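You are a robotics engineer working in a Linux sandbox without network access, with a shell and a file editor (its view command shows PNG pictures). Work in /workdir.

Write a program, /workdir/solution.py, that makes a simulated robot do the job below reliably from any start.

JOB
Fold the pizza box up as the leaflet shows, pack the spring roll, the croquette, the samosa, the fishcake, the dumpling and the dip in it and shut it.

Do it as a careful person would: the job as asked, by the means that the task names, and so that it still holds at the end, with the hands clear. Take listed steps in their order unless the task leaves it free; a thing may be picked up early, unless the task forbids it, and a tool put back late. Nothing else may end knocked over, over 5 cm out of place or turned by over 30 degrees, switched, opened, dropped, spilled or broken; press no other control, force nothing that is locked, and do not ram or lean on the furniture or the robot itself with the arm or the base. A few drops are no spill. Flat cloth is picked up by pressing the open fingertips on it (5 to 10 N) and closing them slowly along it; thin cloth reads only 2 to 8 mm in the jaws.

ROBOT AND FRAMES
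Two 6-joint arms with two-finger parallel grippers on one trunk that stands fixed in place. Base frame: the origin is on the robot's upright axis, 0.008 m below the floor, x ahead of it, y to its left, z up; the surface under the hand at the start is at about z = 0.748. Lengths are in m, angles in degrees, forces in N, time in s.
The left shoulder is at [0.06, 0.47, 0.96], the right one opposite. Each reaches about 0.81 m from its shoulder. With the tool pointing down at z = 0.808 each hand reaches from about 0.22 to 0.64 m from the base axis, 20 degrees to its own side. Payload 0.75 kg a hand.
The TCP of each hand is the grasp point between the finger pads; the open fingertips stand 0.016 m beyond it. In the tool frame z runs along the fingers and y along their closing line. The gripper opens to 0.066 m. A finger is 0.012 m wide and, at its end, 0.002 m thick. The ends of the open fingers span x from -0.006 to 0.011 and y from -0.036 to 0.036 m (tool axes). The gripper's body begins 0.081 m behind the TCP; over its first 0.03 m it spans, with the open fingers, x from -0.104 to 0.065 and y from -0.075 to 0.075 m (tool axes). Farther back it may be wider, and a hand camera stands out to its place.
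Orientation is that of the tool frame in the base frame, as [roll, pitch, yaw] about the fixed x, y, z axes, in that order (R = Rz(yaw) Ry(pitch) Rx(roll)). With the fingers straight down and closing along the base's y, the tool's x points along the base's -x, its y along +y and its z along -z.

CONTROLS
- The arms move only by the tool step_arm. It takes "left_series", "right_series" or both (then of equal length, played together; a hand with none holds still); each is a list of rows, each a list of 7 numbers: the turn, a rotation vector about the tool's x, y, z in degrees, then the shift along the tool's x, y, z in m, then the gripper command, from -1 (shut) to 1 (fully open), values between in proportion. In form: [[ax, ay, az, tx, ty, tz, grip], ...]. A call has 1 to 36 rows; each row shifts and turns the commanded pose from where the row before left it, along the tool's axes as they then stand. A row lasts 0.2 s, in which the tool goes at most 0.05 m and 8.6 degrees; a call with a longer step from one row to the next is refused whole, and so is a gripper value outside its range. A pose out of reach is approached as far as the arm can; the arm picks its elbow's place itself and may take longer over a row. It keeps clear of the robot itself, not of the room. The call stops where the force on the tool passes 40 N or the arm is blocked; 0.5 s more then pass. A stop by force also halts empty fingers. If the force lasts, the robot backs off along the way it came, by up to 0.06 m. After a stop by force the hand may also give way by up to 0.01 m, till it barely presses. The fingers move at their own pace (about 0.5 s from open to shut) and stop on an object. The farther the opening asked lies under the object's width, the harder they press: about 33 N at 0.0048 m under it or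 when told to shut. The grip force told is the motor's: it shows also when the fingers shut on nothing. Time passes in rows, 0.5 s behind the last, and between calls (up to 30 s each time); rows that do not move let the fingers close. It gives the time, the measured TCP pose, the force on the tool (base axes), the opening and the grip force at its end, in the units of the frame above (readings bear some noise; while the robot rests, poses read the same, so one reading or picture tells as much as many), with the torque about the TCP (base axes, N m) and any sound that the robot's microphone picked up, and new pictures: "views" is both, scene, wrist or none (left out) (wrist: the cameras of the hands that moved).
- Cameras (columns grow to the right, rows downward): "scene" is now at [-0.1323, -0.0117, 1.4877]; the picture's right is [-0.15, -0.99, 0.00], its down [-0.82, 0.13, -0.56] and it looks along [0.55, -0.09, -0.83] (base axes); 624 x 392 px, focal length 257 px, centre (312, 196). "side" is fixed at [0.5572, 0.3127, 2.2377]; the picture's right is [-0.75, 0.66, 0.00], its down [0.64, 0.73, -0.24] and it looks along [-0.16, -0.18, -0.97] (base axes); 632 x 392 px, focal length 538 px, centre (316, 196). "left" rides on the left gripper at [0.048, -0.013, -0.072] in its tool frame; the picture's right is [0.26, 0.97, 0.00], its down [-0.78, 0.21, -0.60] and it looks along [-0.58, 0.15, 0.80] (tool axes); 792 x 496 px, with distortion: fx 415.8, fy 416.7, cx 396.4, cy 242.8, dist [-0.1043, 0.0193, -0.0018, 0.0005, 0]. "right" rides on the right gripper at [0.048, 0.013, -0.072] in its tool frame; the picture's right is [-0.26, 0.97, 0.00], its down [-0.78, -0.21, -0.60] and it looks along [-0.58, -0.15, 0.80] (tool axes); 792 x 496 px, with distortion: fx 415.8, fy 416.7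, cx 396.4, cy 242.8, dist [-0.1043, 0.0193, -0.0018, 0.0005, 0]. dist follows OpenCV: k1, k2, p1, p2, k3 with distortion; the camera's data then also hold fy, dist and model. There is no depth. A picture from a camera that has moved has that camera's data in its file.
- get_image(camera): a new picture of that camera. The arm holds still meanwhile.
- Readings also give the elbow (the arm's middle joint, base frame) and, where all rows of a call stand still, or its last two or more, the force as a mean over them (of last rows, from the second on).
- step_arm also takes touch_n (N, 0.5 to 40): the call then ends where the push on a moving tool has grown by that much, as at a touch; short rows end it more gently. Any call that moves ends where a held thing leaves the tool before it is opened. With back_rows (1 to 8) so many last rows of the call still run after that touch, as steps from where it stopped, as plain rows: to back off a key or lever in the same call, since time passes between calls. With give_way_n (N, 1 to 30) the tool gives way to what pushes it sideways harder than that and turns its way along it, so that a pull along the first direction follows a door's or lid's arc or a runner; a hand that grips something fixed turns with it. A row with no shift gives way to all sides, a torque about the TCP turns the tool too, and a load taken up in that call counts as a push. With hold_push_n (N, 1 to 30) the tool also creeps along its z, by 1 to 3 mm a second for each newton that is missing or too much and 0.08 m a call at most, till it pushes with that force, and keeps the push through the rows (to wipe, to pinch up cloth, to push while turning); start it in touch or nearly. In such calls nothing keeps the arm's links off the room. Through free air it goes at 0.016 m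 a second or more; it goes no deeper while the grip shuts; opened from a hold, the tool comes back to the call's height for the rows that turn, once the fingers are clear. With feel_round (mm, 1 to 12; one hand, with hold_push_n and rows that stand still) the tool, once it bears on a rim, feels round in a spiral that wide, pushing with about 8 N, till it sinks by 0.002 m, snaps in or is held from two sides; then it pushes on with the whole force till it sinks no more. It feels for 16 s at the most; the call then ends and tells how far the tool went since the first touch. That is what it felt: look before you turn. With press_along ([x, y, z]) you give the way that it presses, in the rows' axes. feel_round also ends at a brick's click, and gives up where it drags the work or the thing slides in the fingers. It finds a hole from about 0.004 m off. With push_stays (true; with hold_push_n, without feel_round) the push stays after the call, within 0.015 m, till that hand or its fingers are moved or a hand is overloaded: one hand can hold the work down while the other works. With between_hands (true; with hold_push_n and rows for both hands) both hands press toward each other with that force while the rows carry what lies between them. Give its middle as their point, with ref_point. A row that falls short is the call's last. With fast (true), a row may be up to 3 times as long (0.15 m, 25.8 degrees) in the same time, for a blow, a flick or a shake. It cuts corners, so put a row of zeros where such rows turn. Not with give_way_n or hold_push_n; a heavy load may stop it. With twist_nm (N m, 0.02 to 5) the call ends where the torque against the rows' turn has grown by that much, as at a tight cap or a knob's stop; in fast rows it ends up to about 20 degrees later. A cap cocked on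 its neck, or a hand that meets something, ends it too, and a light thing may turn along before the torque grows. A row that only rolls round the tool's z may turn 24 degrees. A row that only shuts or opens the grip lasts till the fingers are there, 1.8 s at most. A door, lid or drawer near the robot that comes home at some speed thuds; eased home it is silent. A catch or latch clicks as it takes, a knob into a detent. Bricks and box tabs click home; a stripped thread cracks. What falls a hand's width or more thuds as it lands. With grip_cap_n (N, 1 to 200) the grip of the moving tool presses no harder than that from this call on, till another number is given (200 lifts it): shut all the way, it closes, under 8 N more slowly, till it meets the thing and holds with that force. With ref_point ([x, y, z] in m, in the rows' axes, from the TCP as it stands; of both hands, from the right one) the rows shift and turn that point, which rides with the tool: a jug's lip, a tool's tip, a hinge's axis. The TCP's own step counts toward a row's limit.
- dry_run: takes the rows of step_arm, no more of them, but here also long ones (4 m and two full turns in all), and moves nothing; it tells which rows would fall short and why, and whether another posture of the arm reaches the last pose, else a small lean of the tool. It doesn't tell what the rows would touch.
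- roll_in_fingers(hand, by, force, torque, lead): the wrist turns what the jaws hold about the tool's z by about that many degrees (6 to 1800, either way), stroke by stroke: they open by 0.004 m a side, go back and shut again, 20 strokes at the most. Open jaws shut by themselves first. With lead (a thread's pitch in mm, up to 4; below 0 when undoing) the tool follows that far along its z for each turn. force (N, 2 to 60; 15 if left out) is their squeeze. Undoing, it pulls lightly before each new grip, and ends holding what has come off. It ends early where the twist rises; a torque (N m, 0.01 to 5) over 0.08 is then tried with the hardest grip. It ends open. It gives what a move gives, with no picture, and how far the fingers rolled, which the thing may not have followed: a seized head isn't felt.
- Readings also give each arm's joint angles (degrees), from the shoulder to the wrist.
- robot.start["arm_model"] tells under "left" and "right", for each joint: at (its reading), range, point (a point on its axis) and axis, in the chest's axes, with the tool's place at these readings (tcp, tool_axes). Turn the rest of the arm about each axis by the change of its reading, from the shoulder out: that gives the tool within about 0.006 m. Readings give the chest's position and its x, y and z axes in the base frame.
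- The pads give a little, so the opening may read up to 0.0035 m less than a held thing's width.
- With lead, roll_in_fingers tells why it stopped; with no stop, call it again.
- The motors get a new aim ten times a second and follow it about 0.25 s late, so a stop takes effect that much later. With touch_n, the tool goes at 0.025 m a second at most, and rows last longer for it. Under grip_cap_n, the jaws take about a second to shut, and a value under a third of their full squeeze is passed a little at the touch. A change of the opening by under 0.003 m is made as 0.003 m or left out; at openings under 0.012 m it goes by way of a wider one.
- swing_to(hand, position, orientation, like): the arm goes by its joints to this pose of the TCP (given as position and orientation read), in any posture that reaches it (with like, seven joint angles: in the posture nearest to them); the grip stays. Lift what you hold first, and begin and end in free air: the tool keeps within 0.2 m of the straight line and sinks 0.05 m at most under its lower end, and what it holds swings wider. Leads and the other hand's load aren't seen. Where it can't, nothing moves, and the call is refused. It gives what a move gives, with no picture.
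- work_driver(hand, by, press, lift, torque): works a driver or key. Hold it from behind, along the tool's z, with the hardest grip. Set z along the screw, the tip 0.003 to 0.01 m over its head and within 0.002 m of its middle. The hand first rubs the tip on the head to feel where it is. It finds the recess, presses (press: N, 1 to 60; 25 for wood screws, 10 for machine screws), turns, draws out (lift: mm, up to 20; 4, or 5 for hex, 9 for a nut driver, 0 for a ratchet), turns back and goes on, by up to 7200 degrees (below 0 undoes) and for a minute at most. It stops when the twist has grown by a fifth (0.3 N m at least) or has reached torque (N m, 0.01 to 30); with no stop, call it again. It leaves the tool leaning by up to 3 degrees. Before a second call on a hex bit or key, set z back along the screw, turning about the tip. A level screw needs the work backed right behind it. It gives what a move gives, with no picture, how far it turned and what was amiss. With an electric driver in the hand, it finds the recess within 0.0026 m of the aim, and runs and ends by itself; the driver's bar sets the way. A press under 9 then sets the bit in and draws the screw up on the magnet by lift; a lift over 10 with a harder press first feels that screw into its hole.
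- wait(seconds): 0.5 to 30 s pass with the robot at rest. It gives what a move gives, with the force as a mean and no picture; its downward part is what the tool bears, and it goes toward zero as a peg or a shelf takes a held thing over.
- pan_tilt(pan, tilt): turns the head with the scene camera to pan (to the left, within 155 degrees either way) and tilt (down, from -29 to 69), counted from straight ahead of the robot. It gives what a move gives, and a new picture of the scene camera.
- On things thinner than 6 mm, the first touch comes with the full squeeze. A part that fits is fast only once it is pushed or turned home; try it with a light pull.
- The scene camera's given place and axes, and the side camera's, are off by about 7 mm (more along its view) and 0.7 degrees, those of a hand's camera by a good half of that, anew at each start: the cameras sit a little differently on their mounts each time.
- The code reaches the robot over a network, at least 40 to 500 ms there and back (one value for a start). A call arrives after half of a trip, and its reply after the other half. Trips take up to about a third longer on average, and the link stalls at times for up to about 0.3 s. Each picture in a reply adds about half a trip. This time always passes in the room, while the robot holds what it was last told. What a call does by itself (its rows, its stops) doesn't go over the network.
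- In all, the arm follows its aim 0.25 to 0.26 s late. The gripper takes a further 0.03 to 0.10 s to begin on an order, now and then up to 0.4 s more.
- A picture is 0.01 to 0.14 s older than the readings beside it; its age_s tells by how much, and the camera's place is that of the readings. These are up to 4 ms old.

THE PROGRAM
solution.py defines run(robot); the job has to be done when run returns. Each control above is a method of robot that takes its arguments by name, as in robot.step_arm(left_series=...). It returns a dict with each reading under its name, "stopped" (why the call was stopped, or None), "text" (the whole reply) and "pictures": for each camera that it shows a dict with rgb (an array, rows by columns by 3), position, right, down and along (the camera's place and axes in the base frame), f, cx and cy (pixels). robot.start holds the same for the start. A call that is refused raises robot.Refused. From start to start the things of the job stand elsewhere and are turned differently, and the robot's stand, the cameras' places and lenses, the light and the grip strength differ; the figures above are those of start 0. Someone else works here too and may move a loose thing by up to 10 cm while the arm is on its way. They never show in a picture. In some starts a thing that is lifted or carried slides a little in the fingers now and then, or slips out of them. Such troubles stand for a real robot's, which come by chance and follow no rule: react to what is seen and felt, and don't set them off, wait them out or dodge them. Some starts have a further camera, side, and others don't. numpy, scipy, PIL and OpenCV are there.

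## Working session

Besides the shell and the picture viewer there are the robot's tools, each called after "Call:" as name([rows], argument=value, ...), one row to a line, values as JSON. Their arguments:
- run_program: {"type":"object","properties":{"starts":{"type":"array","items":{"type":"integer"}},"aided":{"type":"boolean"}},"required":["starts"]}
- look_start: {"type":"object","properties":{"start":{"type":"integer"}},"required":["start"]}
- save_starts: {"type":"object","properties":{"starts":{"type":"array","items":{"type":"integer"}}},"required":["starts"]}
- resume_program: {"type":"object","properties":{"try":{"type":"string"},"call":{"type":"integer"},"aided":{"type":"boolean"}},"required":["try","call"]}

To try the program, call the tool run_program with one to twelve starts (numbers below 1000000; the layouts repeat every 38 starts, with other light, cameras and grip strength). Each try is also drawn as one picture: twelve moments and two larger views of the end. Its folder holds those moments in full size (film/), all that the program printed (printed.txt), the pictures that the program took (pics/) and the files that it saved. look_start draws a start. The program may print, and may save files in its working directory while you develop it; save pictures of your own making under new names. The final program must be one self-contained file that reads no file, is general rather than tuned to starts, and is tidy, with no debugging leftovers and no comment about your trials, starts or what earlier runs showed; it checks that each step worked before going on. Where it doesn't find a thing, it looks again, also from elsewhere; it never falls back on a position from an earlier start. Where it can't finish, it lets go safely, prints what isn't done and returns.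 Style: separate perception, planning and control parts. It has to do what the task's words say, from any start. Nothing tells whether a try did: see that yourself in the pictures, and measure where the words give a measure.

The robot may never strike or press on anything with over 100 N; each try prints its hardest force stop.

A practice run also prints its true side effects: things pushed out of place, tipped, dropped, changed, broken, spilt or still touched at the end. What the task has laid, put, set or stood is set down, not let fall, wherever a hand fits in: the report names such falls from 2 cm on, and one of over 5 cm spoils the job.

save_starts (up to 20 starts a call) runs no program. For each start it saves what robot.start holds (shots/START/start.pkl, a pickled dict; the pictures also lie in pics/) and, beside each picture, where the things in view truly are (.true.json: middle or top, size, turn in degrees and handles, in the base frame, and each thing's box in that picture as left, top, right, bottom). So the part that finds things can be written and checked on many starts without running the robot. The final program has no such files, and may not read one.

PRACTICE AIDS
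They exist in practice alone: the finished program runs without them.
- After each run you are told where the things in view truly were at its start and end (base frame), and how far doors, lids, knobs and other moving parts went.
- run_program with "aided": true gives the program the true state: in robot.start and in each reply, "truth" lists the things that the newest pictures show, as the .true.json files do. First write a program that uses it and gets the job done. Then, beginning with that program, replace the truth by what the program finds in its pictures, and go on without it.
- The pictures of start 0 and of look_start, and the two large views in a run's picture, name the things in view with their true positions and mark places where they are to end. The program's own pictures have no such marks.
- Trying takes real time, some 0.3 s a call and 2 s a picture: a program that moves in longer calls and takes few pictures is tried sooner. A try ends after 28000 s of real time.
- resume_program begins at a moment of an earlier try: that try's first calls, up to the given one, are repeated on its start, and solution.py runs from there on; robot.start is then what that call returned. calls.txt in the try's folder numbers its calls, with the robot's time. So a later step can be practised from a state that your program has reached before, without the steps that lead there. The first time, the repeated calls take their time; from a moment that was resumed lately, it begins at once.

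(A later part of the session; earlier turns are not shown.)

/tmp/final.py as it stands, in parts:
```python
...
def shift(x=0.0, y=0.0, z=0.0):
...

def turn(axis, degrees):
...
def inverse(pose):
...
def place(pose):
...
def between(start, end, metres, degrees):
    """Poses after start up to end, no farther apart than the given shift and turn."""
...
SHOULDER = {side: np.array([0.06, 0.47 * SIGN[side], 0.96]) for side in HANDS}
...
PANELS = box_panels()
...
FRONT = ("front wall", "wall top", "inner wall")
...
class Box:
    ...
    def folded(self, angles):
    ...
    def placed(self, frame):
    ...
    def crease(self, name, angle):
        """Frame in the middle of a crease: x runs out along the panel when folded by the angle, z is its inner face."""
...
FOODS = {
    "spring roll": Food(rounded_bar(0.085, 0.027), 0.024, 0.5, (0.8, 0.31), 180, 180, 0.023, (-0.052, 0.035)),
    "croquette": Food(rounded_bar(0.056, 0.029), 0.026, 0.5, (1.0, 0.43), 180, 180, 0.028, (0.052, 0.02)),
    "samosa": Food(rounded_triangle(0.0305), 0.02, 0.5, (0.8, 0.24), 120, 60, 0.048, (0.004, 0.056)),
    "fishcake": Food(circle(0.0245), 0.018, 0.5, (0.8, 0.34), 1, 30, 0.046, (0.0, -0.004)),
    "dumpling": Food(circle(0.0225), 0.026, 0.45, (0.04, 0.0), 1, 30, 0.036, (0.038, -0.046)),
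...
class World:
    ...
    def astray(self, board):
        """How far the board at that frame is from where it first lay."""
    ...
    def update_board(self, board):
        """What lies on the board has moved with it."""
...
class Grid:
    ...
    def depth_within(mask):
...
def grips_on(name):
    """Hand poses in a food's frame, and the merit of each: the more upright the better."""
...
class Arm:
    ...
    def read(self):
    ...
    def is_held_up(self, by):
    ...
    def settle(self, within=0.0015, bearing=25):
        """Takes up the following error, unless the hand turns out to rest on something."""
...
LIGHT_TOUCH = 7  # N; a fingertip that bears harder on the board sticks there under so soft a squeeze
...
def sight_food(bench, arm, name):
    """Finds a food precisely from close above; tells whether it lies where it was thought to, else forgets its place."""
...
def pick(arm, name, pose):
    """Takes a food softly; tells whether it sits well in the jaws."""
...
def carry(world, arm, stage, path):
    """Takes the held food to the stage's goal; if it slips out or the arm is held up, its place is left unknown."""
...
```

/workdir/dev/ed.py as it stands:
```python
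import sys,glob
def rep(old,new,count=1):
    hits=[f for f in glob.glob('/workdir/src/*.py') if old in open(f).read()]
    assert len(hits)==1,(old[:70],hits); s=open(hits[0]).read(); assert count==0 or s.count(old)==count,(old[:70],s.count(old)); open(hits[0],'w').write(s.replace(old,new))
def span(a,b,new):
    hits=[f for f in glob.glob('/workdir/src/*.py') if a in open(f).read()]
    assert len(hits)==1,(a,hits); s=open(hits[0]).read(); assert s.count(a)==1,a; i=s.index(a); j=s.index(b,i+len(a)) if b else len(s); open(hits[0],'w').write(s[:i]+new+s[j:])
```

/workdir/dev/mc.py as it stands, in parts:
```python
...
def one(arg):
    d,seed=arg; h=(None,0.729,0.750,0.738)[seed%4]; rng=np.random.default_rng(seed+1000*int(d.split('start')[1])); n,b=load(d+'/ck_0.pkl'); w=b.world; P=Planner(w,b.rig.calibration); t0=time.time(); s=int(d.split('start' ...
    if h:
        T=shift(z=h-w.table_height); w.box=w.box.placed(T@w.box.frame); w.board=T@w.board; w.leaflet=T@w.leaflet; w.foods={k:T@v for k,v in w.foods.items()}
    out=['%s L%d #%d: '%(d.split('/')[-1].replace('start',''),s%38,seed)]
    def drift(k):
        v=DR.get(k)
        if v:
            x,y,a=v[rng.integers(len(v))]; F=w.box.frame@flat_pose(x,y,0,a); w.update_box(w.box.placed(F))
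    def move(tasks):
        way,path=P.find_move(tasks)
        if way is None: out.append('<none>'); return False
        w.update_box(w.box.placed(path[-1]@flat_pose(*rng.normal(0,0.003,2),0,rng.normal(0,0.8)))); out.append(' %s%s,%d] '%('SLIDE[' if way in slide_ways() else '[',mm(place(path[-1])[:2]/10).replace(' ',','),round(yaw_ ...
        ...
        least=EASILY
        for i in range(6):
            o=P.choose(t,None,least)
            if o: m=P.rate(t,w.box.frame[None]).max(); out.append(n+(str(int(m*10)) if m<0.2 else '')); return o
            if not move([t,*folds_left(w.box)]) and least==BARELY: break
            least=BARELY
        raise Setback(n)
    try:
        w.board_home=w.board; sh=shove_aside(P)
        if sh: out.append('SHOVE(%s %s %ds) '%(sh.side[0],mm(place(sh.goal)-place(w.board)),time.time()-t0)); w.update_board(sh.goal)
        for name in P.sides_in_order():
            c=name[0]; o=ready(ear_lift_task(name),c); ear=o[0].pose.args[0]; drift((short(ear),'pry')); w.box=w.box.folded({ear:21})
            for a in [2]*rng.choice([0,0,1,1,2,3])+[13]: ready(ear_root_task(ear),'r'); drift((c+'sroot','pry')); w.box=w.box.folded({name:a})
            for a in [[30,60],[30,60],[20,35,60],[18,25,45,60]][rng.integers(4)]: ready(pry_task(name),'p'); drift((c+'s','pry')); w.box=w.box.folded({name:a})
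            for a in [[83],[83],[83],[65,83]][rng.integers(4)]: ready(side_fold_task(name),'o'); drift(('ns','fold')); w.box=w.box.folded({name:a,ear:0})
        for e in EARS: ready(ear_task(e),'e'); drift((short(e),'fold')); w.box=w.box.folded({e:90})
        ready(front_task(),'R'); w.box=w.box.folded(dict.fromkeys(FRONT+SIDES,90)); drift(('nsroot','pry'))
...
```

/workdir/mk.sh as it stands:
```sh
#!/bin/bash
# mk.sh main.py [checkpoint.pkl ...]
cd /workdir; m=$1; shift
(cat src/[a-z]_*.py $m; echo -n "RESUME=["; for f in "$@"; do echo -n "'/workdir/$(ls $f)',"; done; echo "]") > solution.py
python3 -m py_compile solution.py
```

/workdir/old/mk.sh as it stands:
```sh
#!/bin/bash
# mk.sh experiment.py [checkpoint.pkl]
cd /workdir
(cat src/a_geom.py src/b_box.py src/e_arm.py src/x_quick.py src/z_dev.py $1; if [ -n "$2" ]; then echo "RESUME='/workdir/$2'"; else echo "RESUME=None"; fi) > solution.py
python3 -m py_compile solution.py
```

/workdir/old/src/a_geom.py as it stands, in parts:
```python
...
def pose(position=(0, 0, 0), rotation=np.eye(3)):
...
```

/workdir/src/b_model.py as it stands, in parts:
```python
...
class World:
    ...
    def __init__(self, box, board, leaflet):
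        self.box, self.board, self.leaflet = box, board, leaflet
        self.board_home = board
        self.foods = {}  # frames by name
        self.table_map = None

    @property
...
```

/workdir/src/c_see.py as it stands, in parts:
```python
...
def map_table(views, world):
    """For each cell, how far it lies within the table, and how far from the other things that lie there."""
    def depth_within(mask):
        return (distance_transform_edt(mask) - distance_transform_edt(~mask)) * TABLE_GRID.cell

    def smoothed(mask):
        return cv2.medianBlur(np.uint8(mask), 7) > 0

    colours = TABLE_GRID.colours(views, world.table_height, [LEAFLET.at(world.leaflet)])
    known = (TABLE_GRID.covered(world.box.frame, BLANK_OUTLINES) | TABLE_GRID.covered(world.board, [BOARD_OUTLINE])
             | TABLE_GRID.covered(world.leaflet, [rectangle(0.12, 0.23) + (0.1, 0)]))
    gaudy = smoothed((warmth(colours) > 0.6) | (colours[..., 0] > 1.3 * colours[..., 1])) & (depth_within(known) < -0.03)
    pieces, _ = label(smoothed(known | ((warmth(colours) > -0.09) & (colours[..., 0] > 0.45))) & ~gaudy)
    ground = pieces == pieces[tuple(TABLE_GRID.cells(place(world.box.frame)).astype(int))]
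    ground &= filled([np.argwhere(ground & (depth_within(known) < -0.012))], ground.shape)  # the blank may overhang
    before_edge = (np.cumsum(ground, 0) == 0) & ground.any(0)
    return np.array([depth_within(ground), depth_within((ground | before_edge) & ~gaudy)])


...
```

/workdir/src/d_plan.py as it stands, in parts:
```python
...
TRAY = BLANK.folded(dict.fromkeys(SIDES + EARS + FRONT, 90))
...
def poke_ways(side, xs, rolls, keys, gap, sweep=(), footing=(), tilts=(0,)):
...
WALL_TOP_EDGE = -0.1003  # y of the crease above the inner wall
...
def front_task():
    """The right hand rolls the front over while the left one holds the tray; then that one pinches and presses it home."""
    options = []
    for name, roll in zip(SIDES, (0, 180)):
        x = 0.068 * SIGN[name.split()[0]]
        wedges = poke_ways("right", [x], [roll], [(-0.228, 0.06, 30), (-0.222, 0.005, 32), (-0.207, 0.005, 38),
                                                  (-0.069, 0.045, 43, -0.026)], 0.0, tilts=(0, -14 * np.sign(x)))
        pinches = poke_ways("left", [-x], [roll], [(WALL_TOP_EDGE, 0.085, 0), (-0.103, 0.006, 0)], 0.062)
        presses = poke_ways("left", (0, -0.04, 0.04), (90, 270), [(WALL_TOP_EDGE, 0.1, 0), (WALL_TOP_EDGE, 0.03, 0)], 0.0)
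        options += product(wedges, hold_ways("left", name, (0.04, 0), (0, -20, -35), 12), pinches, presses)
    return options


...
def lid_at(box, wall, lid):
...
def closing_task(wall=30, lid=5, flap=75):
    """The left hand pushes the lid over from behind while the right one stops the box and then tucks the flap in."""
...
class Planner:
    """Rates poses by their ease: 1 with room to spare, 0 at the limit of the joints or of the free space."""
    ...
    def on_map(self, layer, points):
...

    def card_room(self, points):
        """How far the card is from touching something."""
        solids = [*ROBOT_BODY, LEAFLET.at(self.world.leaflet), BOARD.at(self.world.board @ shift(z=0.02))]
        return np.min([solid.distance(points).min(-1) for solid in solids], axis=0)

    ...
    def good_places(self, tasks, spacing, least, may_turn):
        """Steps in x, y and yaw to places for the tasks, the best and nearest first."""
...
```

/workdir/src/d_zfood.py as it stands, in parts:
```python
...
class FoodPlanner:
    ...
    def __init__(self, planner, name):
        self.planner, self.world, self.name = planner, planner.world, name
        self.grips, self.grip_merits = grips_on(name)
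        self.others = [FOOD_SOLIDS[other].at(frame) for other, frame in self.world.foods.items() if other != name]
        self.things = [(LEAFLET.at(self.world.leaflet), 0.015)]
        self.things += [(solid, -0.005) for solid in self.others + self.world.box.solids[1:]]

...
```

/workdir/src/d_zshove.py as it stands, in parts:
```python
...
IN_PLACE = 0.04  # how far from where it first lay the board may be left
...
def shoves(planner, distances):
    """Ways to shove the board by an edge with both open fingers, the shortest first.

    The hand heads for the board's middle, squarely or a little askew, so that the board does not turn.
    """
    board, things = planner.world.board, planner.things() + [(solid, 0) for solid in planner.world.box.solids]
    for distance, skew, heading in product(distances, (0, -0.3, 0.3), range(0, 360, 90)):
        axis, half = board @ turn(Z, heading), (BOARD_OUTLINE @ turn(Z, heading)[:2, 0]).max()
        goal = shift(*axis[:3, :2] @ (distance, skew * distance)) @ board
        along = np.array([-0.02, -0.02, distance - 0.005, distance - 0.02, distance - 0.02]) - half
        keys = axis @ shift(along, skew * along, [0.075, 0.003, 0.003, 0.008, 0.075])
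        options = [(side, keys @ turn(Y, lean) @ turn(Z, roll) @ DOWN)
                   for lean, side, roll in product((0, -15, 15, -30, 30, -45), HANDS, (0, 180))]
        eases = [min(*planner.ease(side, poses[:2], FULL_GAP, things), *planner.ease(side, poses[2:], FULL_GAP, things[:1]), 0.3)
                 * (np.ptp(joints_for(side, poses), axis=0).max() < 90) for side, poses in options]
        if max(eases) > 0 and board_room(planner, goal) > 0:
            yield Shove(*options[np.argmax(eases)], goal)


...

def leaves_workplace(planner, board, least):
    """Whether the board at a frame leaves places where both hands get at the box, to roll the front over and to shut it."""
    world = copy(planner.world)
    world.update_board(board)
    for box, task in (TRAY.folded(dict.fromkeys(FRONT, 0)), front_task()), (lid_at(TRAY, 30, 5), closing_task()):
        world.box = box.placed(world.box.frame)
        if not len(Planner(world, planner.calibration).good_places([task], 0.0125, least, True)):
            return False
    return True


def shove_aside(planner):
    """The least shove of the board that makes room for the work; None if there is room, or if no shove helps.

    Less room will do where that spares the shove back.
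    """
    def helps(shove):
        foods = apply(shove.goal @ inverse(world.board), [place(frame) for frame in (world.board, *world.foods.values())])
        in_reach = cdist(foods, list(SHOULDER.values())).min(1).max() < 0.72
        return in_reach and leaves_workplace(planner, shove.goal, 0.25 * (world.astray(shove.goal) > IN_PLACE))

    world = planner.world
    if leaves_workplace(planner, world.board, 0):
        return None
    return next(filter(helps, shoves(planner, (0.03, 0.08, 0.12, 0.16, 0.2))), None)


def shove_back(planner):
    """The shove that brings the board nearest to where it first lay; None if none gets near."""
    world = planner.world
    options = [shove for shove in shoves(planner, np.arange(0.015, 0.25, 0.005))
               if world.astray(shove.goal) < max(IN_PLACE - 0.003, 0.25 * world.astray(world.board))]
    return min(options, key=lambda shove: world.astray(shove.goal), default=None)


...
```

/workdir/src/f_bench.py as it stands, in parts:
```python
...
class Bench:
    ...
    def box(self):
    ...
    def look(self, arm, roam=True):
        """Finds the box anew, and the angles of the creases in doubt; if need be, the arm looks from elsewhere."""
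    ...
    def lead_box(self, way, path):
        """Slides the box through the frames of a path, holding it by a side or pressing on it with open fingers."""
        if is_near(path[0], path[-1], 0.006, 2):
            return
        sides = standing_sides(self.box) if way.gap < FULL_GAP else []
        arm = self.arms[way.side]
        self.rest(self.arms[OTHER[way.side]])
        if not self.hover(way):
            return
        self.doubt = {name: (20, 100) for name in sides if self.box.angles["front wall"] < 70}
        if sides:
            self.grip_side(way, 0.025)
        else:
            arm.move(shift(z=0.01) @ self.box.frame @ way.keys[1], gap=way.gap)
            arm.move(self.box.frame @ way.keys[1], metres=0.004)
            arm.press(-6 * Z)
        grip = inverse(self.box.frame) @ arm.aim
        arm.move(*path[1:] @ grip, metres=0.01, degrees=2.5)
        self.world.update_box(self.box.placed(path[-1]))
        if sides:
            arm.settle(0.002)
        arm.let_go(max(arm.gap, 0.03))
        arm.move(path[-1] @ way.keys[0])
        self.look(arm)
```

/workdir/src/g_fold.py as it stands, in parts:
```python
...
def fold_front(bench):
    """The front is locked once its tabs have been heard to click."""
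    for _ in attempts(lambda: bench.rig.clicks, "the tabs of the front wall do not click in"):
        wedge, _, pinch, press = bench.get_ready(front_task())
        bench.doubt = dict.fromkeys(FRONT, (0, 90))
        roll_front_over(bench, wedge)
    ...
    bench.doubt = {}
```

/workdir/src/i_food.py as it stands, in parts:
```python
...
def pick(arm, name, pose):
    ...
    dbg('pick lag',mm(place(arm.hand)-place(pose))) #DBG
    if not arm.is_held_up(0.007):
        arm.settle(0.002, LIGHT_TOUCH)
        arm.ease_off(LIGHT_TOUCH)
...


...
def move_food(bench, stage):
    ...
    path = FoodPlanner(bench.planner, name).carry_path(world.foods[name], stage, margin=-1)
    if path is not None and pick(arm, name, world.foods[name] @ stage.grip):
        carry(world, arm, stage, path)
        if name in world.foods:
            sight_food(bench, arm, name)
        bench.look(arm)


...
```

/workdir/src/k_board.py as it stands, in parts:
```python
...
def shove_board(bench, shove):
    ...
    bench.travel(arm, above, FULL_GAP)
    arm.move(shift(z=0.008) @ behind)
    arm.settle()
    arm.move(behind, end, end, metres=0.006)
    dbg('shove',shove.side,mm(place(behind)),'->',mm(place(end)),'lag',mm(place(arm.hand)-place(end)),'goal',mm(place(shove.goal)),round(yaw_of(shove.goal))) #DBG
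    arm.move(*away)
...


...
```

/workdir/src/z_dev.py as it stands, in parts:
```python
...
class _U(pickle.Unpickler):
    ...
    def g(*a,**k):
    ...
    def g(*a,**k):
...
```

```bash
cd /workdir && export OMP_NUM_THREADS=1; python - <<'E'
exec(open('dev/ed.py').read())
rep('''    if not arm.is_held_up(0.007):
        arm.settle(0.002, LIGHT_TOUCH)''','''    if not arm.is_held_up(0.007 + 0.012 * abs(pose[2, 1])):  # of slanted jaws, the lower one meets the board early
        arm.settle(0.002, LIGHT_TOUCH)''')
rep('''        self.foods = {}  # frames by name
''','''        self.foods = {}  # frames by name
        self.failed_grips = {name: [] for name in FOODS}
''')
rep('''        self.grips, self.grip_merits = grips_on(name)
''','''        self.grips, self.grip_merits = grips_on(name)
        for grip in self.world.failed_grips[name]:
            self.grip_merits[(self.grips == grip).all((1, 2))] *= 0.7
''')
rep('''    if path is not None and pick(arm, name, world.foods[name] @ stage.grip):
        carry(world, arm, stage, path)
        if name in world.foods:
            sight_food(bench, arm, name)
        bench.look(arm)
''','''    if path is None or not pick(arm, name, world.foods[name] @ stage.grip):
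        world.failed_grips[name].append(stage.grip)
        return
    carry(world, arm, stage, path)
    if name in world.foods:
        sight_food(bench, arm, name)
    bench.look(arm)
''')
rep('''    before_edge = (np.cumsum(ground, 0) == 0) & ground.any(0)
    return np.array([depth_within(ground), depth_within((ground | before_edge) & ~gaudy)])''','''    by_near_edge = depth_within((np.cumsum(ground, 0) == 0) & ground.any(0)) > -0.025
    return np.array([depth_within(ground), depth_within((ground | by_near_edge) & ~gaudy)])''')
rep('''    """The least shove of the board that makes room for the work; None if there is room, or if no shove helps.

    Less room will do where that spares the shove back.
    """
''','''    """The least shove of the board that makes ample room for the work; None if there is room, or if no shove helps."""
''')
rep('0.25 * (world.astray(shove.goal) > IN_PLACE))','0.25)')
rep('[0.075, 0.003, 0.003, 0.008, 0.075]','[0.075, 0.005, 0.005, 0.01, 0.075]')
rep('''    arm.move(shift(z=0.008) @ behind)
    arm.settle()
    arm.move(behind, end, end, metres=0.006)
''','''    for pose in shift(z=0.008) @ behind, behind, *between(behind, end, 0.005, 5):
        arm.move(pose)
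        arm.settle(0.002)  # the push bends the arm, which would take the fingertips off the thin edge
''')
rep('''        pinches = poke_ways("left", [-x], [roll], [(WALL_TOP_EDGE, 0.085, 0), (-0.103, 0.006, 0)], 0.062)
''','''        # The pinch needs reach to spare, as the tray drifts when it is let go.
        pinches = [poke_ways("left", [drift - x], [roll], [(WALL_TOP_EDGE, 0.085), (-0.103, 0.006)], 0.062) for drift in (0, 0.005)]
''')
rep('[(WALL_TOP_EDGE, 0.1, 0), (WALL_TOP_EDGE, 0.03, 0)]','[(WALL_TOP_EDGE, 0.1), (WALL_TOP_EDGE, 0.03)]')
rep('(0, -20, -35), 12), pinches, presses)','(0, -20, -35), 12), *pinches, presses)')
rep('wedge, _, pinch, press = ','wedge, _, pinch, _, press = ')
rep('''        grip = inverse(self.box.frame) @ arm.aim
        arm.move(*path[1:] @ grip, metres=0.01, degrees=2.5)
''','''        grip = inverse(self.box.frame) @ arm.aim
        if sides and self.planner.lid_overhangs(path):  # it droops, and would catch on the table's edge
            path = np.array([path[0], *path @ shift(y=-0.2) @ turn(X, 5) @ shift(y=0.2), path[-1]])
        arm.move(*path[1:] @ grip, metres=0.01, degrees=2.5)
''')
rep('''    def card_room(self, points):''','''    def lid_overhangs(self, frames):
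        middle = place(self.world.box.placed(frames).crease("lid", 0) @ shift(PANELS["lid"].width / 2))
        return self.world.box.angles["back wall"] < 10 and self.on_map(0, middle).min() < 0

    def card_room(self, points):''')
E
grep -n "TABLE_GRID = " src/*; sed -i 's/w.board_home=w.board; sh=/w.board_home=w.board; w.failed_grips={n:[] for n in FOODS}; sh=/' dev/mc.py; cat src/h_lid.py src/j_shut.py; cat st.sh final.sh; (timeout 1500 python dev/mc.py 0:2 91 167 205 243 281 395 15 81 271 96 210 3896 > /tmp/mc_hard.txt 2>&1 &)
```

```text
src/c_see.py:176:TABLE_GRID = Grid((0.0, -0.7), (1.0, 0.95), 0.004)
# ===========================================================================
# Control: the lid
# ===========================================================================

def rounded_angles(box, names):
    return [5 * round(box.angles[name] / 5) for name in names]


def leave_lid(bench, way):
    """The hand behind the back wall goes out from under the lid, which sinks after it."""
    arm, pose = bench.arms[way.side], partial(way.pose, bench.box)
    arm.stay(2, push=0)
    arm.move(pose(0.2, 0.036, -48), pose(0.3, 0.045, -52), metres=0.012, gap=0)
    arm.move(pose(0.38, 0.1, -45))
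    bench.expect({"back wall": 40, "lid": 20})
    bench.stand_back(arm)


def raise_back_wall(bench):
    """The lid's crease is the softer one, so the fingers have to push on the back wall itself."""
    for _ in bends(bench, "back wall", 17):
        angles = rounded_angles(bench.box, LID)
        way, _ = bench.get_ready(back_wall_task(*angles))
        arm, pose = bench.arms[way.side], partial(way.pose, bench.box)
        path, push = pose(*np.transpose(behind_lid(*angles))), pose(*np.transpose(BACK_WALL_PUSH))
        bench.doubt = dict.fromkeys(BACK, (0, 70))
        if sum(angles[:2]) < 10:
            bench.slip_under(arm, pose([0.415, 0.388], 0.005, -42), -HALF_LENGTH, 9)
        arm.move(*path[1:-1], gap=0, squeeze=10)
        snap('left','scene') #DBG
        bench.slip_under(arm, [path[-1], *push[:2]], -HALF_LENGTH, 12)
        snap('left','scene') #DBG
        arm.move(*push[2:], metres=0.006)
        arm.stay(push=-5 * bench.box.frame[:3, 1], finger=0)
        bench.rig.wait(25)
        snap('left','scene') #DBG
        leave_lid(bench, way)


def fold_wings(bench):
    for name in WINGS:
        for _ in bends(bench, name, 86):
            raise_back_wall(bench)
            way, _ = bench.get_ready(wing_task(name, *rounded_angles(bench.box, (*BACK, name))))
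            bench.doubt = near_present(bench.box, BACK, 16) | {name: (0, 130)}
            twist(bench, way, name, bench.box, 30)


def fold_flap(bench):
    for _ in bends(bench, "lid flap", 62):
        raise_back_wall(bench)
        way, _ = bench.get_ready(flap_task(*rounded_angles(bench.box, LID)))
        arm, box = bench.arms[way.side], bench.box

        def lead(*states):
            wall, lid, flap = np.vstack([np.linspace(*pair, 10) for pair in zip(states, states[1:])]).T
            arm.move(*way.pose(lid_at(box, wall, lid), flap))

        bench.doubt = dict.fromkeys(BACK, (0, 60)) | {"lid flap": (0, 120)}
        arm.move(*way.pose(box, box.angles["lid flap"], back=[0.04, 0]), gap=way.gap)
        arm.settle()
        arm.grip_card()
        lead([box.angles[name] for name in LID], *FLAP_FOLD[:2])
        bench.rig.wait(30)
        snap('left','scene') #DBG
        lead(*FLAP_FOLD[1:])
        arm.let_go(way.gap)
        arm.back_off(0.06)
        bench.expect(dict(zip(LID, (30, 10, 75))))
        bench.look(arm)


# ===========================================================================
# Control: shutting the box
# ===========================================================================

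def push_lid_over(bench, push, stop):
    """While the box is stopped from the front, one finger stands the back wall up and the other one tips the lid.

    Tells whether the wings went in; if not, the lid is let back.
    """
    pusher, stopper = bench.arms[push.side], bench.arms[stop.side]
    pose, backward = partial(push.pose, bench.box), bench.box.frame[:3, 1]
    stops = stop.pose(bench.box, *np.transpose(BOX_STOP))
    bench.travel(stopper, stops[0], 0)
    stopper.move(stops[1])
    stopper.settle()
    stopper.move(stops[2], metres=0.005)
    bench.doubt = dict.fromkeys(BACK, (0, 70))
    pusher.move(*pose(*np.transpose(behind_lid(*rounded_angles(bench.box, LID))))[1:-1], gap=0, squeeze=FULL_SQUEEZE)
    pusher.settle()
    snap('left','scene') #DBG
    pusher.move(pose(0.185, 0.006, -48), *pose(*np.transpose(BACK_WALL_PUSH))[:-1], metres=0.008)
    stopper.stay(2, push=3 * backward, finger=0)
    snap('left','scene') #DBG
    for share in np.linspace(0, 1, 5)[1:]:
        key = np.add(np.multiply(BACK_WALL_PUSH[-2], 1 - share), np.multiply(LID_PUSH[0], share))
        pusher.move(*[pose(*key, -share * FULL_GAP / 2)] * 2, gap=share * FULL_GAP)
        snap('left','scene') #DBG
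    path = pose(*np.transpose(LID_PUSH), -FULL_GAP / 2)
    pusher.move(path[1], metres=0.003, push=-4 * backward, finger=pusher.finger_toward(-Z))
    snap('left','scene') #DBG
    pusher.move(path[2], degrees=2)
    snap('left','scene') #DBG
    pusher.move(path[3], degrees=1, push=0)
    dbg('pusher lag',mm(pusher.lag)) #DBG
    stopper.stay(2, push=0)
    stopper.move(stops[1], stops[0] @ shift(z=-0.02))
    if pusher.lag < 0.012:
        stopper.move(stop.pose(bench.box, *tuck_key(*FLAP_TUCK[0])) @ shift(z=-0.03), gap=FULL_GAP)
        bench.expect({"back wall": 90, "lid": 64})
        bench.doubt = {"lid": (25, 80)}
        bench.look(stopper, roam=False)
        if bench.box.angles["lid"] > 50:
            return True
    pusher.move(path[1], path[0], degrees=4)
    bench.doubt = dict.fromkeys(BACK, (0, 70)) | dict.fromkeys((*WINGS, "lid flap"), (40, 110))
    leave_lid(bench, push)
    return False


def tuck_flap(bench, way):
    """One finger brings the lid down while the other pushes the flap in, the farther the more often it meets the wall."""
    arm = bench.arms[way.side]

    def lead(keys, **options):
        for lid, lean, gap in keys:
            arm.move(*[way.pose(bench.box, *tuck_key(lid, lean, gap, **options))] * 3,
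                     gap=gap, squeeze=FULL_SQUEEZE, metres=0.005, degrees=3)
            snap('right','scene') #DBG

    lead(FLAP_TUCK[:1])
    arm.settle()
    lead(FLAP_TUCK[1:2])
    for reach in 0.164, 0.157, 0.15:
        lead(FLAP_TUCK[2:4], reach=reach)
        if not arm.is_held_up(0.005):
            lead(FLAP_TUCK[4:])
            return
    raise Setback("the flap does not go in behind the front wall")


def press_lid_home(bench, way):
    arm = bench.arms[way.side]
    arm.move(way.pose(bench.box, *tuck_key(*LID_HOME)), metres=0.005, degrees=3, gap=LID_HOME[2])
    arm.press(-6 * Z, arm.finger_toward(Z))
    bench.rig.wait(30)
    snap('right','scene') #DBG
    arm.stay(2, push=0)
    arm.back_off(0.09, metres=0.008)


def lid_opening(box):
    return 180 - sum(box.angles[name] for name in BACK)


def shut_box(bench):
    for attempt in attempts(lambda: lid_opening(bench.box) < 3.3, "the lid does not stay shut"):
        ranges = {"back wall": (40, 92), "lid": (20, 96)}
        if lid_opening(bench.box) < 12:  # the flap is still inside
            stop, = bench.get_ready(lid_press_task())
            bench.doubt = ranges
            press_lid_home(bench, stop)
        else:
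            bench.doubt = {"lid flap": (30, 100)} if attempt else {}
            push, stop = bench.get_ready(closing_task(*rounded_angles(bench.box, LID)))
            if not push_lid_over(bench, push, stop):
                fold_wings(bench)
                bring_box_near(bench)
                continue
            bench.doubt = ranges
            tuck_flap(bench, stop)
            press_lid_home(bench, stop)
            bench.arms[push.side].back_off(0.08, metres=0.01)
        bench.expect(dict.fromkeys(LID + WINGS, 90))
        bench.stand_back(bench.arms[stop.side])


#!/bin/bash
# st.sh first last [run_start ...]
cd /workdir; a=$1; echo "def main(job): steps(job,$1,$2+1)" > /tmp/main.py; shift; shift; cks=""
for r in "$@"; do d=runs/${r%_*}_start${r#*_}; cks="$cks $d/ck_$((a-1)).pkl"; echo -n "$d "; grep "CK $((a-1)) " $d/out.txt; done
./mk.sh /tmp/main.py $cks
#!/bin/bash
cd /workdir; cat src/[a-y]_*.py | grep -v "#DBG" > ${1:-solution.py}; python3 -m py_compile ${1:-solution.py}
python3 - ${1:-solution.py} <<'P'
import ast,re,sys
s=open(sys.argv[1]).read(); t=ast.parse(s); names=set()
for n in ast.walk(t):
    if isinstance(n,(ast.FunctionDef,ast.ClassDef)): names.add(n.name)
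    elif isinstance(n,ast.Name) and isinstance(n.ctx,ast.Store): names.add(n.id)
    elif isinstance(n,ast.alias): names.add(n.asname or n.name)
    elif isinstance(n,ast.arg): names.add(n.arg)
    elif isinstance(n,ast.Attribute) and isinstance(n.ctx,ast.Store): names.add(n.attr)
print('unused:',[n for n in sorted(names) if len(re.findall(r'\b%s\b'%n,s))<2])
for f in ast.walk(t):
    if isinstance(f,ast.FunctionDef):
        st={n.id for n in ast.walk(f) if isinstance(n,ast.Name) and isinstance(n.ctx,ast.Store)}|{a.arg for a in f.args.args}; ld={n.id for n in ast.walk(f) if isinstance(n,ast.Name) and isinstance(n.ctx,ast.Load)}
        if st-ld-{'_','self'}: print('unused local',f.name,st-ld-{'_','self'})
print(len(s.splitlines()),'lines; longest',max(map(len,s.splitlines())),'; debris',re.findall(r'dbg|snap\(|SCORES|truth|pickle|open\(',s))
P
```

```bash
cd /workdir && ./final.sh /tmp/final.py; sleep 540; cat /tmp/mc_hard.txt | grep -v winding
```

```text
unused: []
2813 lines; longest 133 ; debris []
107_81 L5 #0: SHOVE(r 74 -38 0 23s) nrrppp [49,21,-64] oo [56,26,48] frrppo [53,26,-48] eee [34,4,-16] eRLwwf [34,4,-8] {rrrrrr}C CLEAR(l[0,0,0] 313 12) BACK(r -46 24 0) 67s
107_271 L5 #0: SHOVE(r 74 -38 0 22s) nrrrpp [55,24,48] ofrrrpppo [55,27,-48] eee [41,15,-40] e [33,1,-8] RLwwf [33,0,-8] {rrrrrr}C CLEAR(l[0,0,0] 312 4) BACK(r -46 24 0) 63s
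107_91 L15 #0:  SLIDE[59,21,-24] n0 SLIDE[59,21,-23] r0 SLIDE[59,34,-19] ppp [49,14,48] ofrrppo [59,22,-52] e [55,26,-48] ee<none><none> FAIL e 91s
107_167 L15 #0: SHOVE(r -61 -51 0 24s) n1r1 SLIDE[59,27,-24] rpppp [51,20,48] ofrppo [51,25,-48] eee [51,22,-8] e [49,20,-32] R [49,17,0] Lwwf [44,12,-16] {lllr>lrr}C CLEAR(l[0,180,0] 484 171) BACK(r 61 51 0) 59s
107_205 L15 #0: SHOVE(r -62 -51 0 27s) n1r1r1rrp1 SLIDE[59,27,-26] ppp [53,21,48] ofrrppppo [53,25,-48] eee [51,22,-8] e [49,20,-32] R [48,19,0] Lwwf [44,12,-16] {lllr>lrr}C CLEAR(l[0,0,0] 481 171) BACK(r 62 51 0) 66s
107_243 L15 #0: SHOVE(r -61 -51 0 32s)  SLIDE[59,27,-24] nrrrrpp [48,15,40] ofrpppo [51,25,-48] eee [51,22,-8] e [50,22,-64] R [49,17,0] Lwwf [43,12,-16] {lllr>lrr}C CLEAR(l[0,0,0] 499 166) BACK(r 61 51 0) 70s
107_281 L15 #0: SHOVE(r -61 -51 0 28s) n1r1p1 SLIDE[49,24,-22] pppo [53,22,48] frrrpppo [46,22,-32] eee [49,22,-16] e [49,20,-32] R [49,17,0] Lwwf [43,12,-16] {lllrrr}C CLEAR(l[0,0,0] 486 174) BACK(r 61 51 0) 68s
107_395 L15 #0: SHOVE(r -62 -51 0 26s) n1r1 SLIDE[59,27,-24] rrrpp [53,21,48] ofrrppppo [53,25,-48] eee [51,22,-8] e [50,20,-40] R [49,17,0] Lwwf [44,12,-16] {lllr>lrr}C CLEAR(l[0,0,0] 490 172) BACK(r 62 51 0) 64s
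107_15 L15 #0: nrpp [55,24,40] o [51,19,48] frppppo [51,24,-56] eee [53,22,0] e [49,20,-32] R1 [49,16,0] Lwwf [46,10,-16] {lllr>lrr}C 20s
107_96 L20 #0: SHOVE(l 19 -23 0 5s) nr1rppp1o [34,34,8] frppppo [37,32,-12] e0eee [34,29,-16] R0 [38,24,0] Lwwf [31,20,-8] {lllr>lrr}C 27s
107_210 L20 #0: SHOVE(l 19 -23 0 6s) nrrrrppo [34,35,8] frppppo [37,32,-12] eeee [34,29,-16] R [38,24,0] Lwwf [31,20,-8] {lllr>lr>lr}C 25s
107_3896 L20 #0: nrrppo [38,29,-8] frppppo [39,31,-16] eeee [38,29,-8] R [41,22,-8] Lwwf [35,17,4] {llr>lr>lr>lr}C 29s
107_81 L5 #1: SHOVE(r 74 -38 0 24s) nrpp [56,25,48] o [55,25,48] frrrppppoo [50,25,-40] eee [34,4,-16] eRLwwf [36,5,-16] {rrrrrr}C FAIL the box can't be got out of the board's way 64s
107_271 L5 #1: SHOVE(r 74 -38 0 23s) nrppp [56,24,48] o [55,24,48] f1rrrppppo [53,25,-48] eee [34,4,-16] eRLwwf [35,4,-8] {rrrrrr}C CLEAR(l[0,0,0] 311 9) BACK(r -46 24 0) 67s
107_91 L15 #1: <none>n0r1r SLIDE[56,26,-25] rrpp [56,34,-64] o SLIDE[53,31,-63]  [51,24,40] frrrppoo [58,22,-40] e [55,26,-48] ee<none><none> FAIL e 102s
107_167 L15 #1: SHOVE(r 104 -69 0 45s)  SLIDE[59,27,-24] nrpp [51,20,48] ofrrrrppo [50,25,-40] eee [51,22,-8] e [46,21,-32] R [46,16,-8] Lwwf [45,12,-8] {lr>lr>lr>lr>lr}C CLEAR(l[0,180,0] 497 180) CLEAR(l[0,0,0] 497 180) CLEAR(l[0,180,0] 497 180) CLEAR(l[0,0,0] 497 180) CLEAR(l[0,0,0] 497 180) FAIL board 120s
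```

```bash
cd /workdir && export OMP_NUM_THREADS=1; tail -n +17 <(grep -v winding /tmp/mc_hard.txt); pkill -f dev/mc.py; python - <<'E'
exec(open('dev/ed.py').read())
span('def leaves_workplace(','def shove_back','''def has_workplace(planner, least):
    """Whether there are places where both hands get at the box, to roll the front over and to shut it."""
    world = copy(planner.world)
    for box, task in (TRAY.folded(dict.fromkeys(FRONT, 0)), front_task()), (lid_at(TRAY, 30, 5), closing_task()):
        world.box = box.placed(world.box.frame)
        if not len(Planner(world, planner.calibration).good_places([task], 0.0125, least, True)):
            return False
    return True


def shove_aside(planner):
    """The least shove of the board that makes room for the work, ample if it can; None if there is room, or if none helps."""
    if has_workplace(planner, 0):
        return None
    for least, shove in product((0.2, 0), shoves(planner, (0.03, 0.08, 0.12, 0.16, 0.2))):
        after = Planner(copy(planner.world), planner.calibration)
        after.world.update_board(shove.goal)
        spots = [place(frame) for frame in (shove.goal, *after.world.foods.values())]
        in_reach = cdist(spots, list(SHOULDER.values())).min(1).max() < 0.72
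        if in_reach and has_workplace(after, least) and (after.world.astray(shove.goal) < IN_PLACE or shove_back(after)):
            return shove
    return None


''')
E
python - <<'E'
s=open('/workdir/dev/mc.py').read()
s=s.replace("    out=['%s L%d","    g=w.table_map[0]>0; be=(np.cumsum(g,0)==0)&g.any(0); m=(w.table_map[1]>0)|(distance_transform_edt(~be)*.004<.025); w.table_map[1]=(distance_transform_edt(m)-distance_transform_edt(~m))*.004\n    out=['%s L%d")
open('/workdir/dev/mc.py','w').write(s)
E
timeout 500 python dev/mc.py 1:4 91 167 | grep -v winding
```

```text
107_91 L15 #1: SHOVE(r -62 -51 0 44s)  SLIDE[59,27,-24] nrrrpp [53,22,48] ofrrppo [53,25,-48] eee [48,24,-24] e [49,20,-40] R1 [49,16,0] Lwwf [44,12,-16] {lllr>lr>lr}C CLEAR(l[0,0,0] 484 170) BACK(r 62 51 0) 98s
107_167 L15 #1: SHOVE(r -61 -51 0 39s)  SLIDE[59,27,-24] nrpp [51,20,48] ofrrrrppo [51,25,-48] eee [51,22,-8] e [49,20,-40] R [46,16,-8] Lwwf [44,12,-16] {lllr>lrr}C CLEAR(l[0,0,0] 484 169) BACK(r 61 51 0) 91s
107_91 L15 #2: SHOVE(r -62 -51 0 40s) nrp SLIDE[48,21,-23] ppo [53,21,48] frrrppo [46,22,-32] eeee [50,20,-40] R [49,17,0] Lwwf [44,12,-16] {lllrrr}C CLEAR(l[0,0,0] 485 172) BACK(r 62 51 0) 79s
107_167 L15 #2: SHOVE(r -61 -51 0 39s) nrr1 SLIDE[48,21,-23] pppp [50,19,40] ofrppo [51,25,-40] ee1e [48,21,-24] e [50,20,-40] R [49,17,0] Lwwf [44,12,-16] {lllr>lrr}C CLEAR(l[0,0,0] 485 170) BACK(r 61 51 0) 86s
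107_91 L15 #3: SHOVE(r -62 -51 0 45s) n1r1r1p1 SLIDE[48,21,-22] poo [50,16,48] frrppoo [46,22,-32] eeee [49,20,-32] R [49,17,0] Lwwf [44,12,-16] {lllr>lrr}C CLEAR(l[0,180,0] 483 169) BACK(r 62 51 0) 81s
107_167 L15 #3: SHOVE(r -61 -51 0 44s) n1 SLIDE[59,27,-25] rpp [51,20,48] ofrppppo [51,25,-48] eee [51,22,-8] e [49,20,-32] R1 [49,17,0] Lwwf [44,12,-16] {lllr>lrr}C CLEAR(l[0,180,0] 482 169) BACK(r 61 51 0) 84s
```

```bash
cd /workdir && ./final.sh /tmp/final.py && ./st.sh 0 16 && rm -rf old/src_108 && cp -r src old/src_108 && tail -3 solution.py
```

```text
unused: []
2813 lines; longest 133 ; debris []
    finally: save(job); checkpoint('end',job)
def main(job): steps(job,0,16+1)
RESUME=[]
```

Call:
run_program(starts=[91,281,81,271,96,433,463,464,465,466,467,468])

```text
start 91: the program ran to its end; ended at 2466 s after 1302 calls; force stops 4, the hardest at 42 N; side effects: none; picture: runs/108_start91/film.png
truly, at the start (base frame, m): pizza box middle [0.626, 0.273, 0.734], turned -25.0 degrees; spring roll middle [0.344, -0.023, 0.754], turned -136.0 degrees; pizza box inside top [0.627, 0.275, 0.735], turned -25.0 degrees; croquette middle [0.357, -0.101, 0.755], turned -145.0 degrees; samosa middle [0.432, -0.057, 0.753], turned -130.0 degrees; fishcake middle [0.404, -0.166, 0.751], turned -140.0 degrees; dumpling middle [0.479, -0.123, 0.755], turned -148.0 degrees; dip middle [0.493, -0.202, 0.758], turned -125.0 degrees; chopping board middle [0.42, -0.114, 0.737], turned -140.0 degrees; pizza box left front ear middle [0.455, 0.206, 0.734], turned to -0.0 degrees (shut 90.0, open 0.0); pizza box inner wall middle [0.547, 0.101, 0.734], turned to 0.0 degrees (shut 90.0, open 0.0); pizza box wall top middle [0.558, 0.127, 0.734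], turned to -0.0 degrees (shut 90.0, open 0.0); pizza box front wall middle [0.571, 0.153, 0.734], turned to -0.0 degrees (shut 90.0, open 0.0); pizza box left side middle [0.51, 0.327, 0.734], turned to 0.0 degrees (shut 90.0, open 0.0)
truly, at the end (base frame, m): pizza box middle [0.484, 0.161, 0.734], turned -22.0 degrees; pizza box inside top [0.485, 0.162, 0.735], turned -22.0 degrees; croquette middle [0.54, 0.159, 0.748], turned -112.0 degrees; samosa middle [0.512, 0.219, 0.746], turned -75.0 degrees; fishcake middle [0.483, 0.156, 0.744], turned -131.0 degrees; dumpling middle [0.5, 0.099, 0.748], turned -172.0 degrees; dip middle [0.431, 0.128, 0.751], turned -119.0 degrees; chopping board middle [0.415, -0.11, 0.737], turned -138.0 degrees; pizza box left front ear middle [0.378, 0.091, 0.76], turned to 89.6 degrees (shut 90.0, open 0.0); pizza box wall top middle [0.446, 0.064, 0.785], turned to 89.9 degrees (shut 90.0, open 0.0); pizza box front wall middle [0.444, 0.061, 0.76], turned to 89.4 degrees (shut 90.0, open 0.0); pizza box inner wall middle [0.447, 0.068, 0.76], turned to 89.3 degrees (shut 90.0, open 0.0); pizza box lid flap middle [0.449, 0.072, 0.757], turned to 86.1 degrees (shut 90.0, open 0.0); pizza box left back ear middle [0.454, 0.284, 0.76], turned to 89.5 degrees (shut 90.0, open 0.0); pizza box right front ear middle [0.513, 0.038, 0.76], turned to 89.6 degrees (shut 90.0, open 0.0); pizza box left lid wing middle [0.396, 0.2, 0.761], turned to 92.8 degrees (shut 90.0, open 0.0)
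truly, parts that move: pizza box left front ear turns from 90 (shut) to 0 (open) degrees: -0 at the start, -9.1 to 157.7 on the way, 89.6 at the end; pizza box inner wall turns from 90 (shut) to 0 (open) degrees: 0 at the start, 0 to 104.4 on the way, 89.3 at the end; pizza box wall top turns from 90 (shut) to 0 (open) degrees: -0 at the start, -0 to 97.8 on the way, 89.9 at the end; pizza box front wall turns from 90 (shut) to 0 (open) degrees: -0 at the start, -1.1 to 91.3 on the way, 89.4 at the end; pizza box left side turns from 90 (shut) to 0 (open) degrees: 0 at the start, 0 to 139.6 on the way, 89.5 at the end; pizza box left back ear turns from 90 (shut) to 0 (open) degrees: 0 at the start, -8 to 157.8 on the way, 89.5 at the end; pizza box left lid wing turns from 90 (shut) to 0 (open) degrees: 0 at the start, 0 to 158.6 on the way, 92.8 at the end; pizza box lid turns from 90 (shut) to 0 (open) degrees: -0 at the start, -2.9 to 93.8 on the way, 93.8 at the end
Trying to see that the board is in its place: the right arm was stopped in row 1 (right hand): the force on the tool passed its limit at 40 N (the readings are from after the stop); the commanded pose is now the measured one
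Trying to see that the board is in its place: the right arm was stopped in row 1 (right hand): the force on the tool passed its limit at 42 N (the readings are from after the stop); the commanded pose is now the measured one
Trying to see that the board is in its place: the right arm was stopped in row 1 (right hand): the force on the tool passed its limit at 40 N (the readings are from after the stop); the commanded pose is now the measured one
Trying to see that the board is in its place: the right arm was stopped in row 1 (right hand): the force on the tool passed its limit at 40 N (the readings are from after the stop); the commanded pose is now the measured one

start 281: the program ran to its end; ended at 2151 s after 1147 calls; force stops 1, the hardest at 40 N; side effects: none; picture: runs/108_start281/film.png
truly, at the start (base frame, m): pizza box middle [0.626, 0.274, 0.742], turned -25.0 degrees; spring roll middle [0.344, -0.023, 0.762], turned -136.0 degrees; pizza box inside top [0.627, 0.275, 0.743], turned -25.0 degrees; croquette middle [0.357, -0.101, 0.763], turned -145.0 degrees; samosa middle [0.432, -0.057, 0.761], turned -130.0 degrees; fishcake middle [0.404, -0.165, 0.759], turned -140.0 degrees; dumpling middle [0.479, -0.123, 0.763], turned -148.0 degrees; dip middle [0.493, -0.202, 0.766], turned -125.0 degrees; chopping board middle [0.42, -0.114, 0.745], turned -140.0 degrees; pizza box left front ear middle [0.455, 0.206, 0.742], turned to -0.0 degrees (shut 90.0, open 0.0); pizza box inner wall middle [0.547, 0.101, 0.742], turned to 0.0 degrees (shut 90.0, open 0.0); pizza box wall top middle [0.558, 0.127, 0.742], turned to -0.0 degrees (shut 90.0, open 0.0); pizza box front wall middle [0.57, 0.153, 0.742], turned to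 -0.0 degrees (shut 90.0, open 0.0); pizza box left side middle [0.51, 0.327, 0.742], turned to 0.0 degrees (shut 90.0, open 0.0)
truly, at the end (base frame, m): pizza box middle [0.482, 0.166, 0.742], turned -18.0 degrees; spring roll middle [0.444, 0.219, 0.755], turned -108.0 degrees; pizza box inside top [0.482, 0.167, 0.743], turned -18.0 degrees; croquette middle [0.543, 0.172, 0.756], turned -107.0 degrees; samosa middle [0.508, 0.224, 0.754], turned -74.0 degrees; fishcake middle [0.484, 0.16, 0.752], turned -158.0 degrees; dumpling middle [0.497, 0.099, 0.756], turned -165.0 degrees; dip middle [0.433, 0.132, 0.759], turned -111.0 degrees; chopping board middle [0.424, -0.117, 0.745], turned -141.0 degrees; pizza box left front ear middle [0.381, 0.09, 0.768], turned to 89.6 degrees (shut 90.0, open 0.0); pizza box wall top middle [0.449, 0.067, 0.793], turned to 86.5 degrees (shut 90.0, open 0.0); pizza box left back ear middle [0.445, 0.287, 0.768], turned to 89.5 degrees (shut 90.0, open 0.0); pizza box front wall middle [0.448, 0.064, 0.768], turned to 89.4 degrees (shut 90.0, open 0.0); pizza box inner wall middle [0.45, 0.071, 0.768], turned to 92.7 degrees (shut 90.0, open 0.0); pizza box lid flap middle [0.452, 0.075, 0.765], turned to 85.9 degrees (shut 90.0, open 0.0); pizza box left lid wing middle [0.392, 0.199, 0.769], turned to 93.4 degrees (shut 90.0, open 0.0)
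truly, parts that move: pizza box left front ear turns from 90 (shut) to 0 (open) degrees: -0 at the start, -5.7 to 157.6 on the way, 89.6 at the end; pizza box inner wall turns from 90 (shut) to 0 (open) degrees: 0 at the start, 0 to 108.3 on the way, 92.7 at the end; pizza box wall top turns from 90 (shut) to 0 (open) degrees: -0 at the start, -0 to 90.8 on the way, 86.5 at the end; pizza box front wall turns from 90 (shut) to 0 (open) degrees: -0 at the start, -1.4 to 91.2 on the way, 89.4 at the end; pizza box left side turns from 90 (shut) to 0 (open) degrees: 0 at the start, -0.1 to 138.2 on the way, 89.5 at the end; pizza box left back ear turns from 90 (shut) to 0 (open) degrees: 0 at the start, -5.7 to 158.5 on the way, 89.5 at the end; pizza box left lid wing turns from 90 (shut) to 0 (open) degrees: 0 at the start, 0 to 160.4 on the way, 93.4 at the end; pizza box lid turns from 90 (shut) to 0 (open) degrees: -0 at the start, -2.9 to 93.9 on the way, 93.9 at the end
Trying to see that the board is in its place: the right arm was stopped in row 1 (right hand): the force on the tool passed its limit at 40 N (the readings are from after the stop); the commanded pose is now the measured one

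start 81: the program ran to its end; ended at 2453 s after 1329 calls; force stops 1, the hardest at 40 N; side effects: none; picture: runs/108_start81/film.png
truly, at the start (base frame, m): pizza box middle [0.636, 0.309, 0.733], turned -58.0 degrees; spring roll middle [0.495, 0.017, 0.753], turned 174.0 degrees; pizza box inside top [0.638, 0.31, 0.734], turned -58.0 degrees; croquette middle [0.444, -0.043, 0.754], turned 165.0 degrees; samosa middle [0.526, -0.072, 0.751], turned -180.0 degrees; fishcake middle [0.425, -0.121, 0.75], turned 170.0 degrees; dumpling middle [0.506, -0.151, 0.754], turned 162.0 degrees; dip middle [0.455, -0.213, 0.757], turned -175.0 degrees; chopping board middle [0.475, -0.099, 0.736], turned 170.0 degrees; pizza box inner wall middle [0.476, 0.208, 0.733], turned to 0.0 degrees (shut 90.0, open 0.0); pizza box wall top middle [0.5, 0.223, 0.733], turned to -0.0 degrees (shut 90.0, open 0.0); pizza box front wall middle [0.524, 0.239, 0.733], turned to -0.0 degrees (shut 90.0, open 0.0); pizza box left front ear middle [0.456, 0.346, 0.733], turned to -0.0 degrees (shut 90.0, open 0.0); pizza box right front ear middle [0.592, 0.131, 0.733], turned to -0.0 degrees (shut 90.0, open 0.0)
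truly, at the end (base frame, m): pizza box middle [0.307, 0.015, 0.733], turned -5.0 degrees; spring roll middle [0.254, 0.052, 0.746], turned -94.0 degrees; pizza box inside top [0.307, 0.017, 0.734], turned -5.0 degrees; croquette middle [0.365, 0.034, 0.747], turned 86.0 degrees; samosa middle [0.316, 0.063, 0.744], turned 147.0 degrees; fishcake middle [0.311, 0.013, 0.743], turned 165.0 degrees; dumpling middle [0.343, -0.035, 0.747], turned 158.0 degrees; dip middle [0.268, -0.026, 0.75], turned -180.0 degrees; pizza box right front ear middle [0.37, -0.094, 0.758], turned to 89.6 degrees (shut 90.0, open 0.0); pizza box wall top middle [0.298, -0.088, 0.784], turned to 90.0 degrees (shut 90.0, open 0.0); chopping board middle [0.498, -0.096, 0.736], turned 169.0 degrees; pizza box front wall middle [0.297, -0.091, 0.758], turned to 89.4 degrees (shut 90.0, open 0.0); pizza box inner wall middle [0.298, -0.084, 0.759], turned to 89.2 degrees (shut 90.0, open 0.0); pizza box lid flap middle [0.298, -0.08, 0.764], turned to 87.7 degrees (shut 90.0, open 0.0); pizza box left front ear middle [0.225, -0.082, 0.758], turned to 89.6 degrees (shut 90.0, open 0.0); pizza box right side middle [0.408, 0.006, 0.758], turned to 89.6 degrees (shut 90.0, open 0.0)
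truly, parts that move: pizza box inner wall turns from 90 (shut) to 0 (open) degrees: 0 at the start, 0 to 109.2 on the way, 89.2 at the end; pizza box wall top turns from 90 (shut) to 0 (open) degrees: -0 at the start, -0.1 to 97.1 on the way, 90 at the end; pizza box front wall turns from 90 (shut) to 0 (open) degrees: -0 at the start, -1.9 to 91.3 on the way, 89.4 at the end; pizza box left front ear turns from 90 (shut) to 0 (open) degrees: -0 at the start, -8 to 158.5 on the way, 89.6 at the end; pizza box right front ear turns from 90 (shut) to 0 (open) degrees: -0 at the start, -8 to 158.7 on the way, 89.6 at the end; pizza box left side turns from 90 (shut) to 0 (open) degrees: 0 at the start, -1.5 to 139.2 on the way, 89.6 at the end; pizza box left back ear turns from 90 (shut) to 0 (open) degrees: 0 at the start, -7.1 to 157 on the way, 90.8 at the end; pizza box back wall turns from 90 (shut) to 0 (open) degrees: -0 at the start, -3.4 to 90.6 on the way, 87.6 at the end
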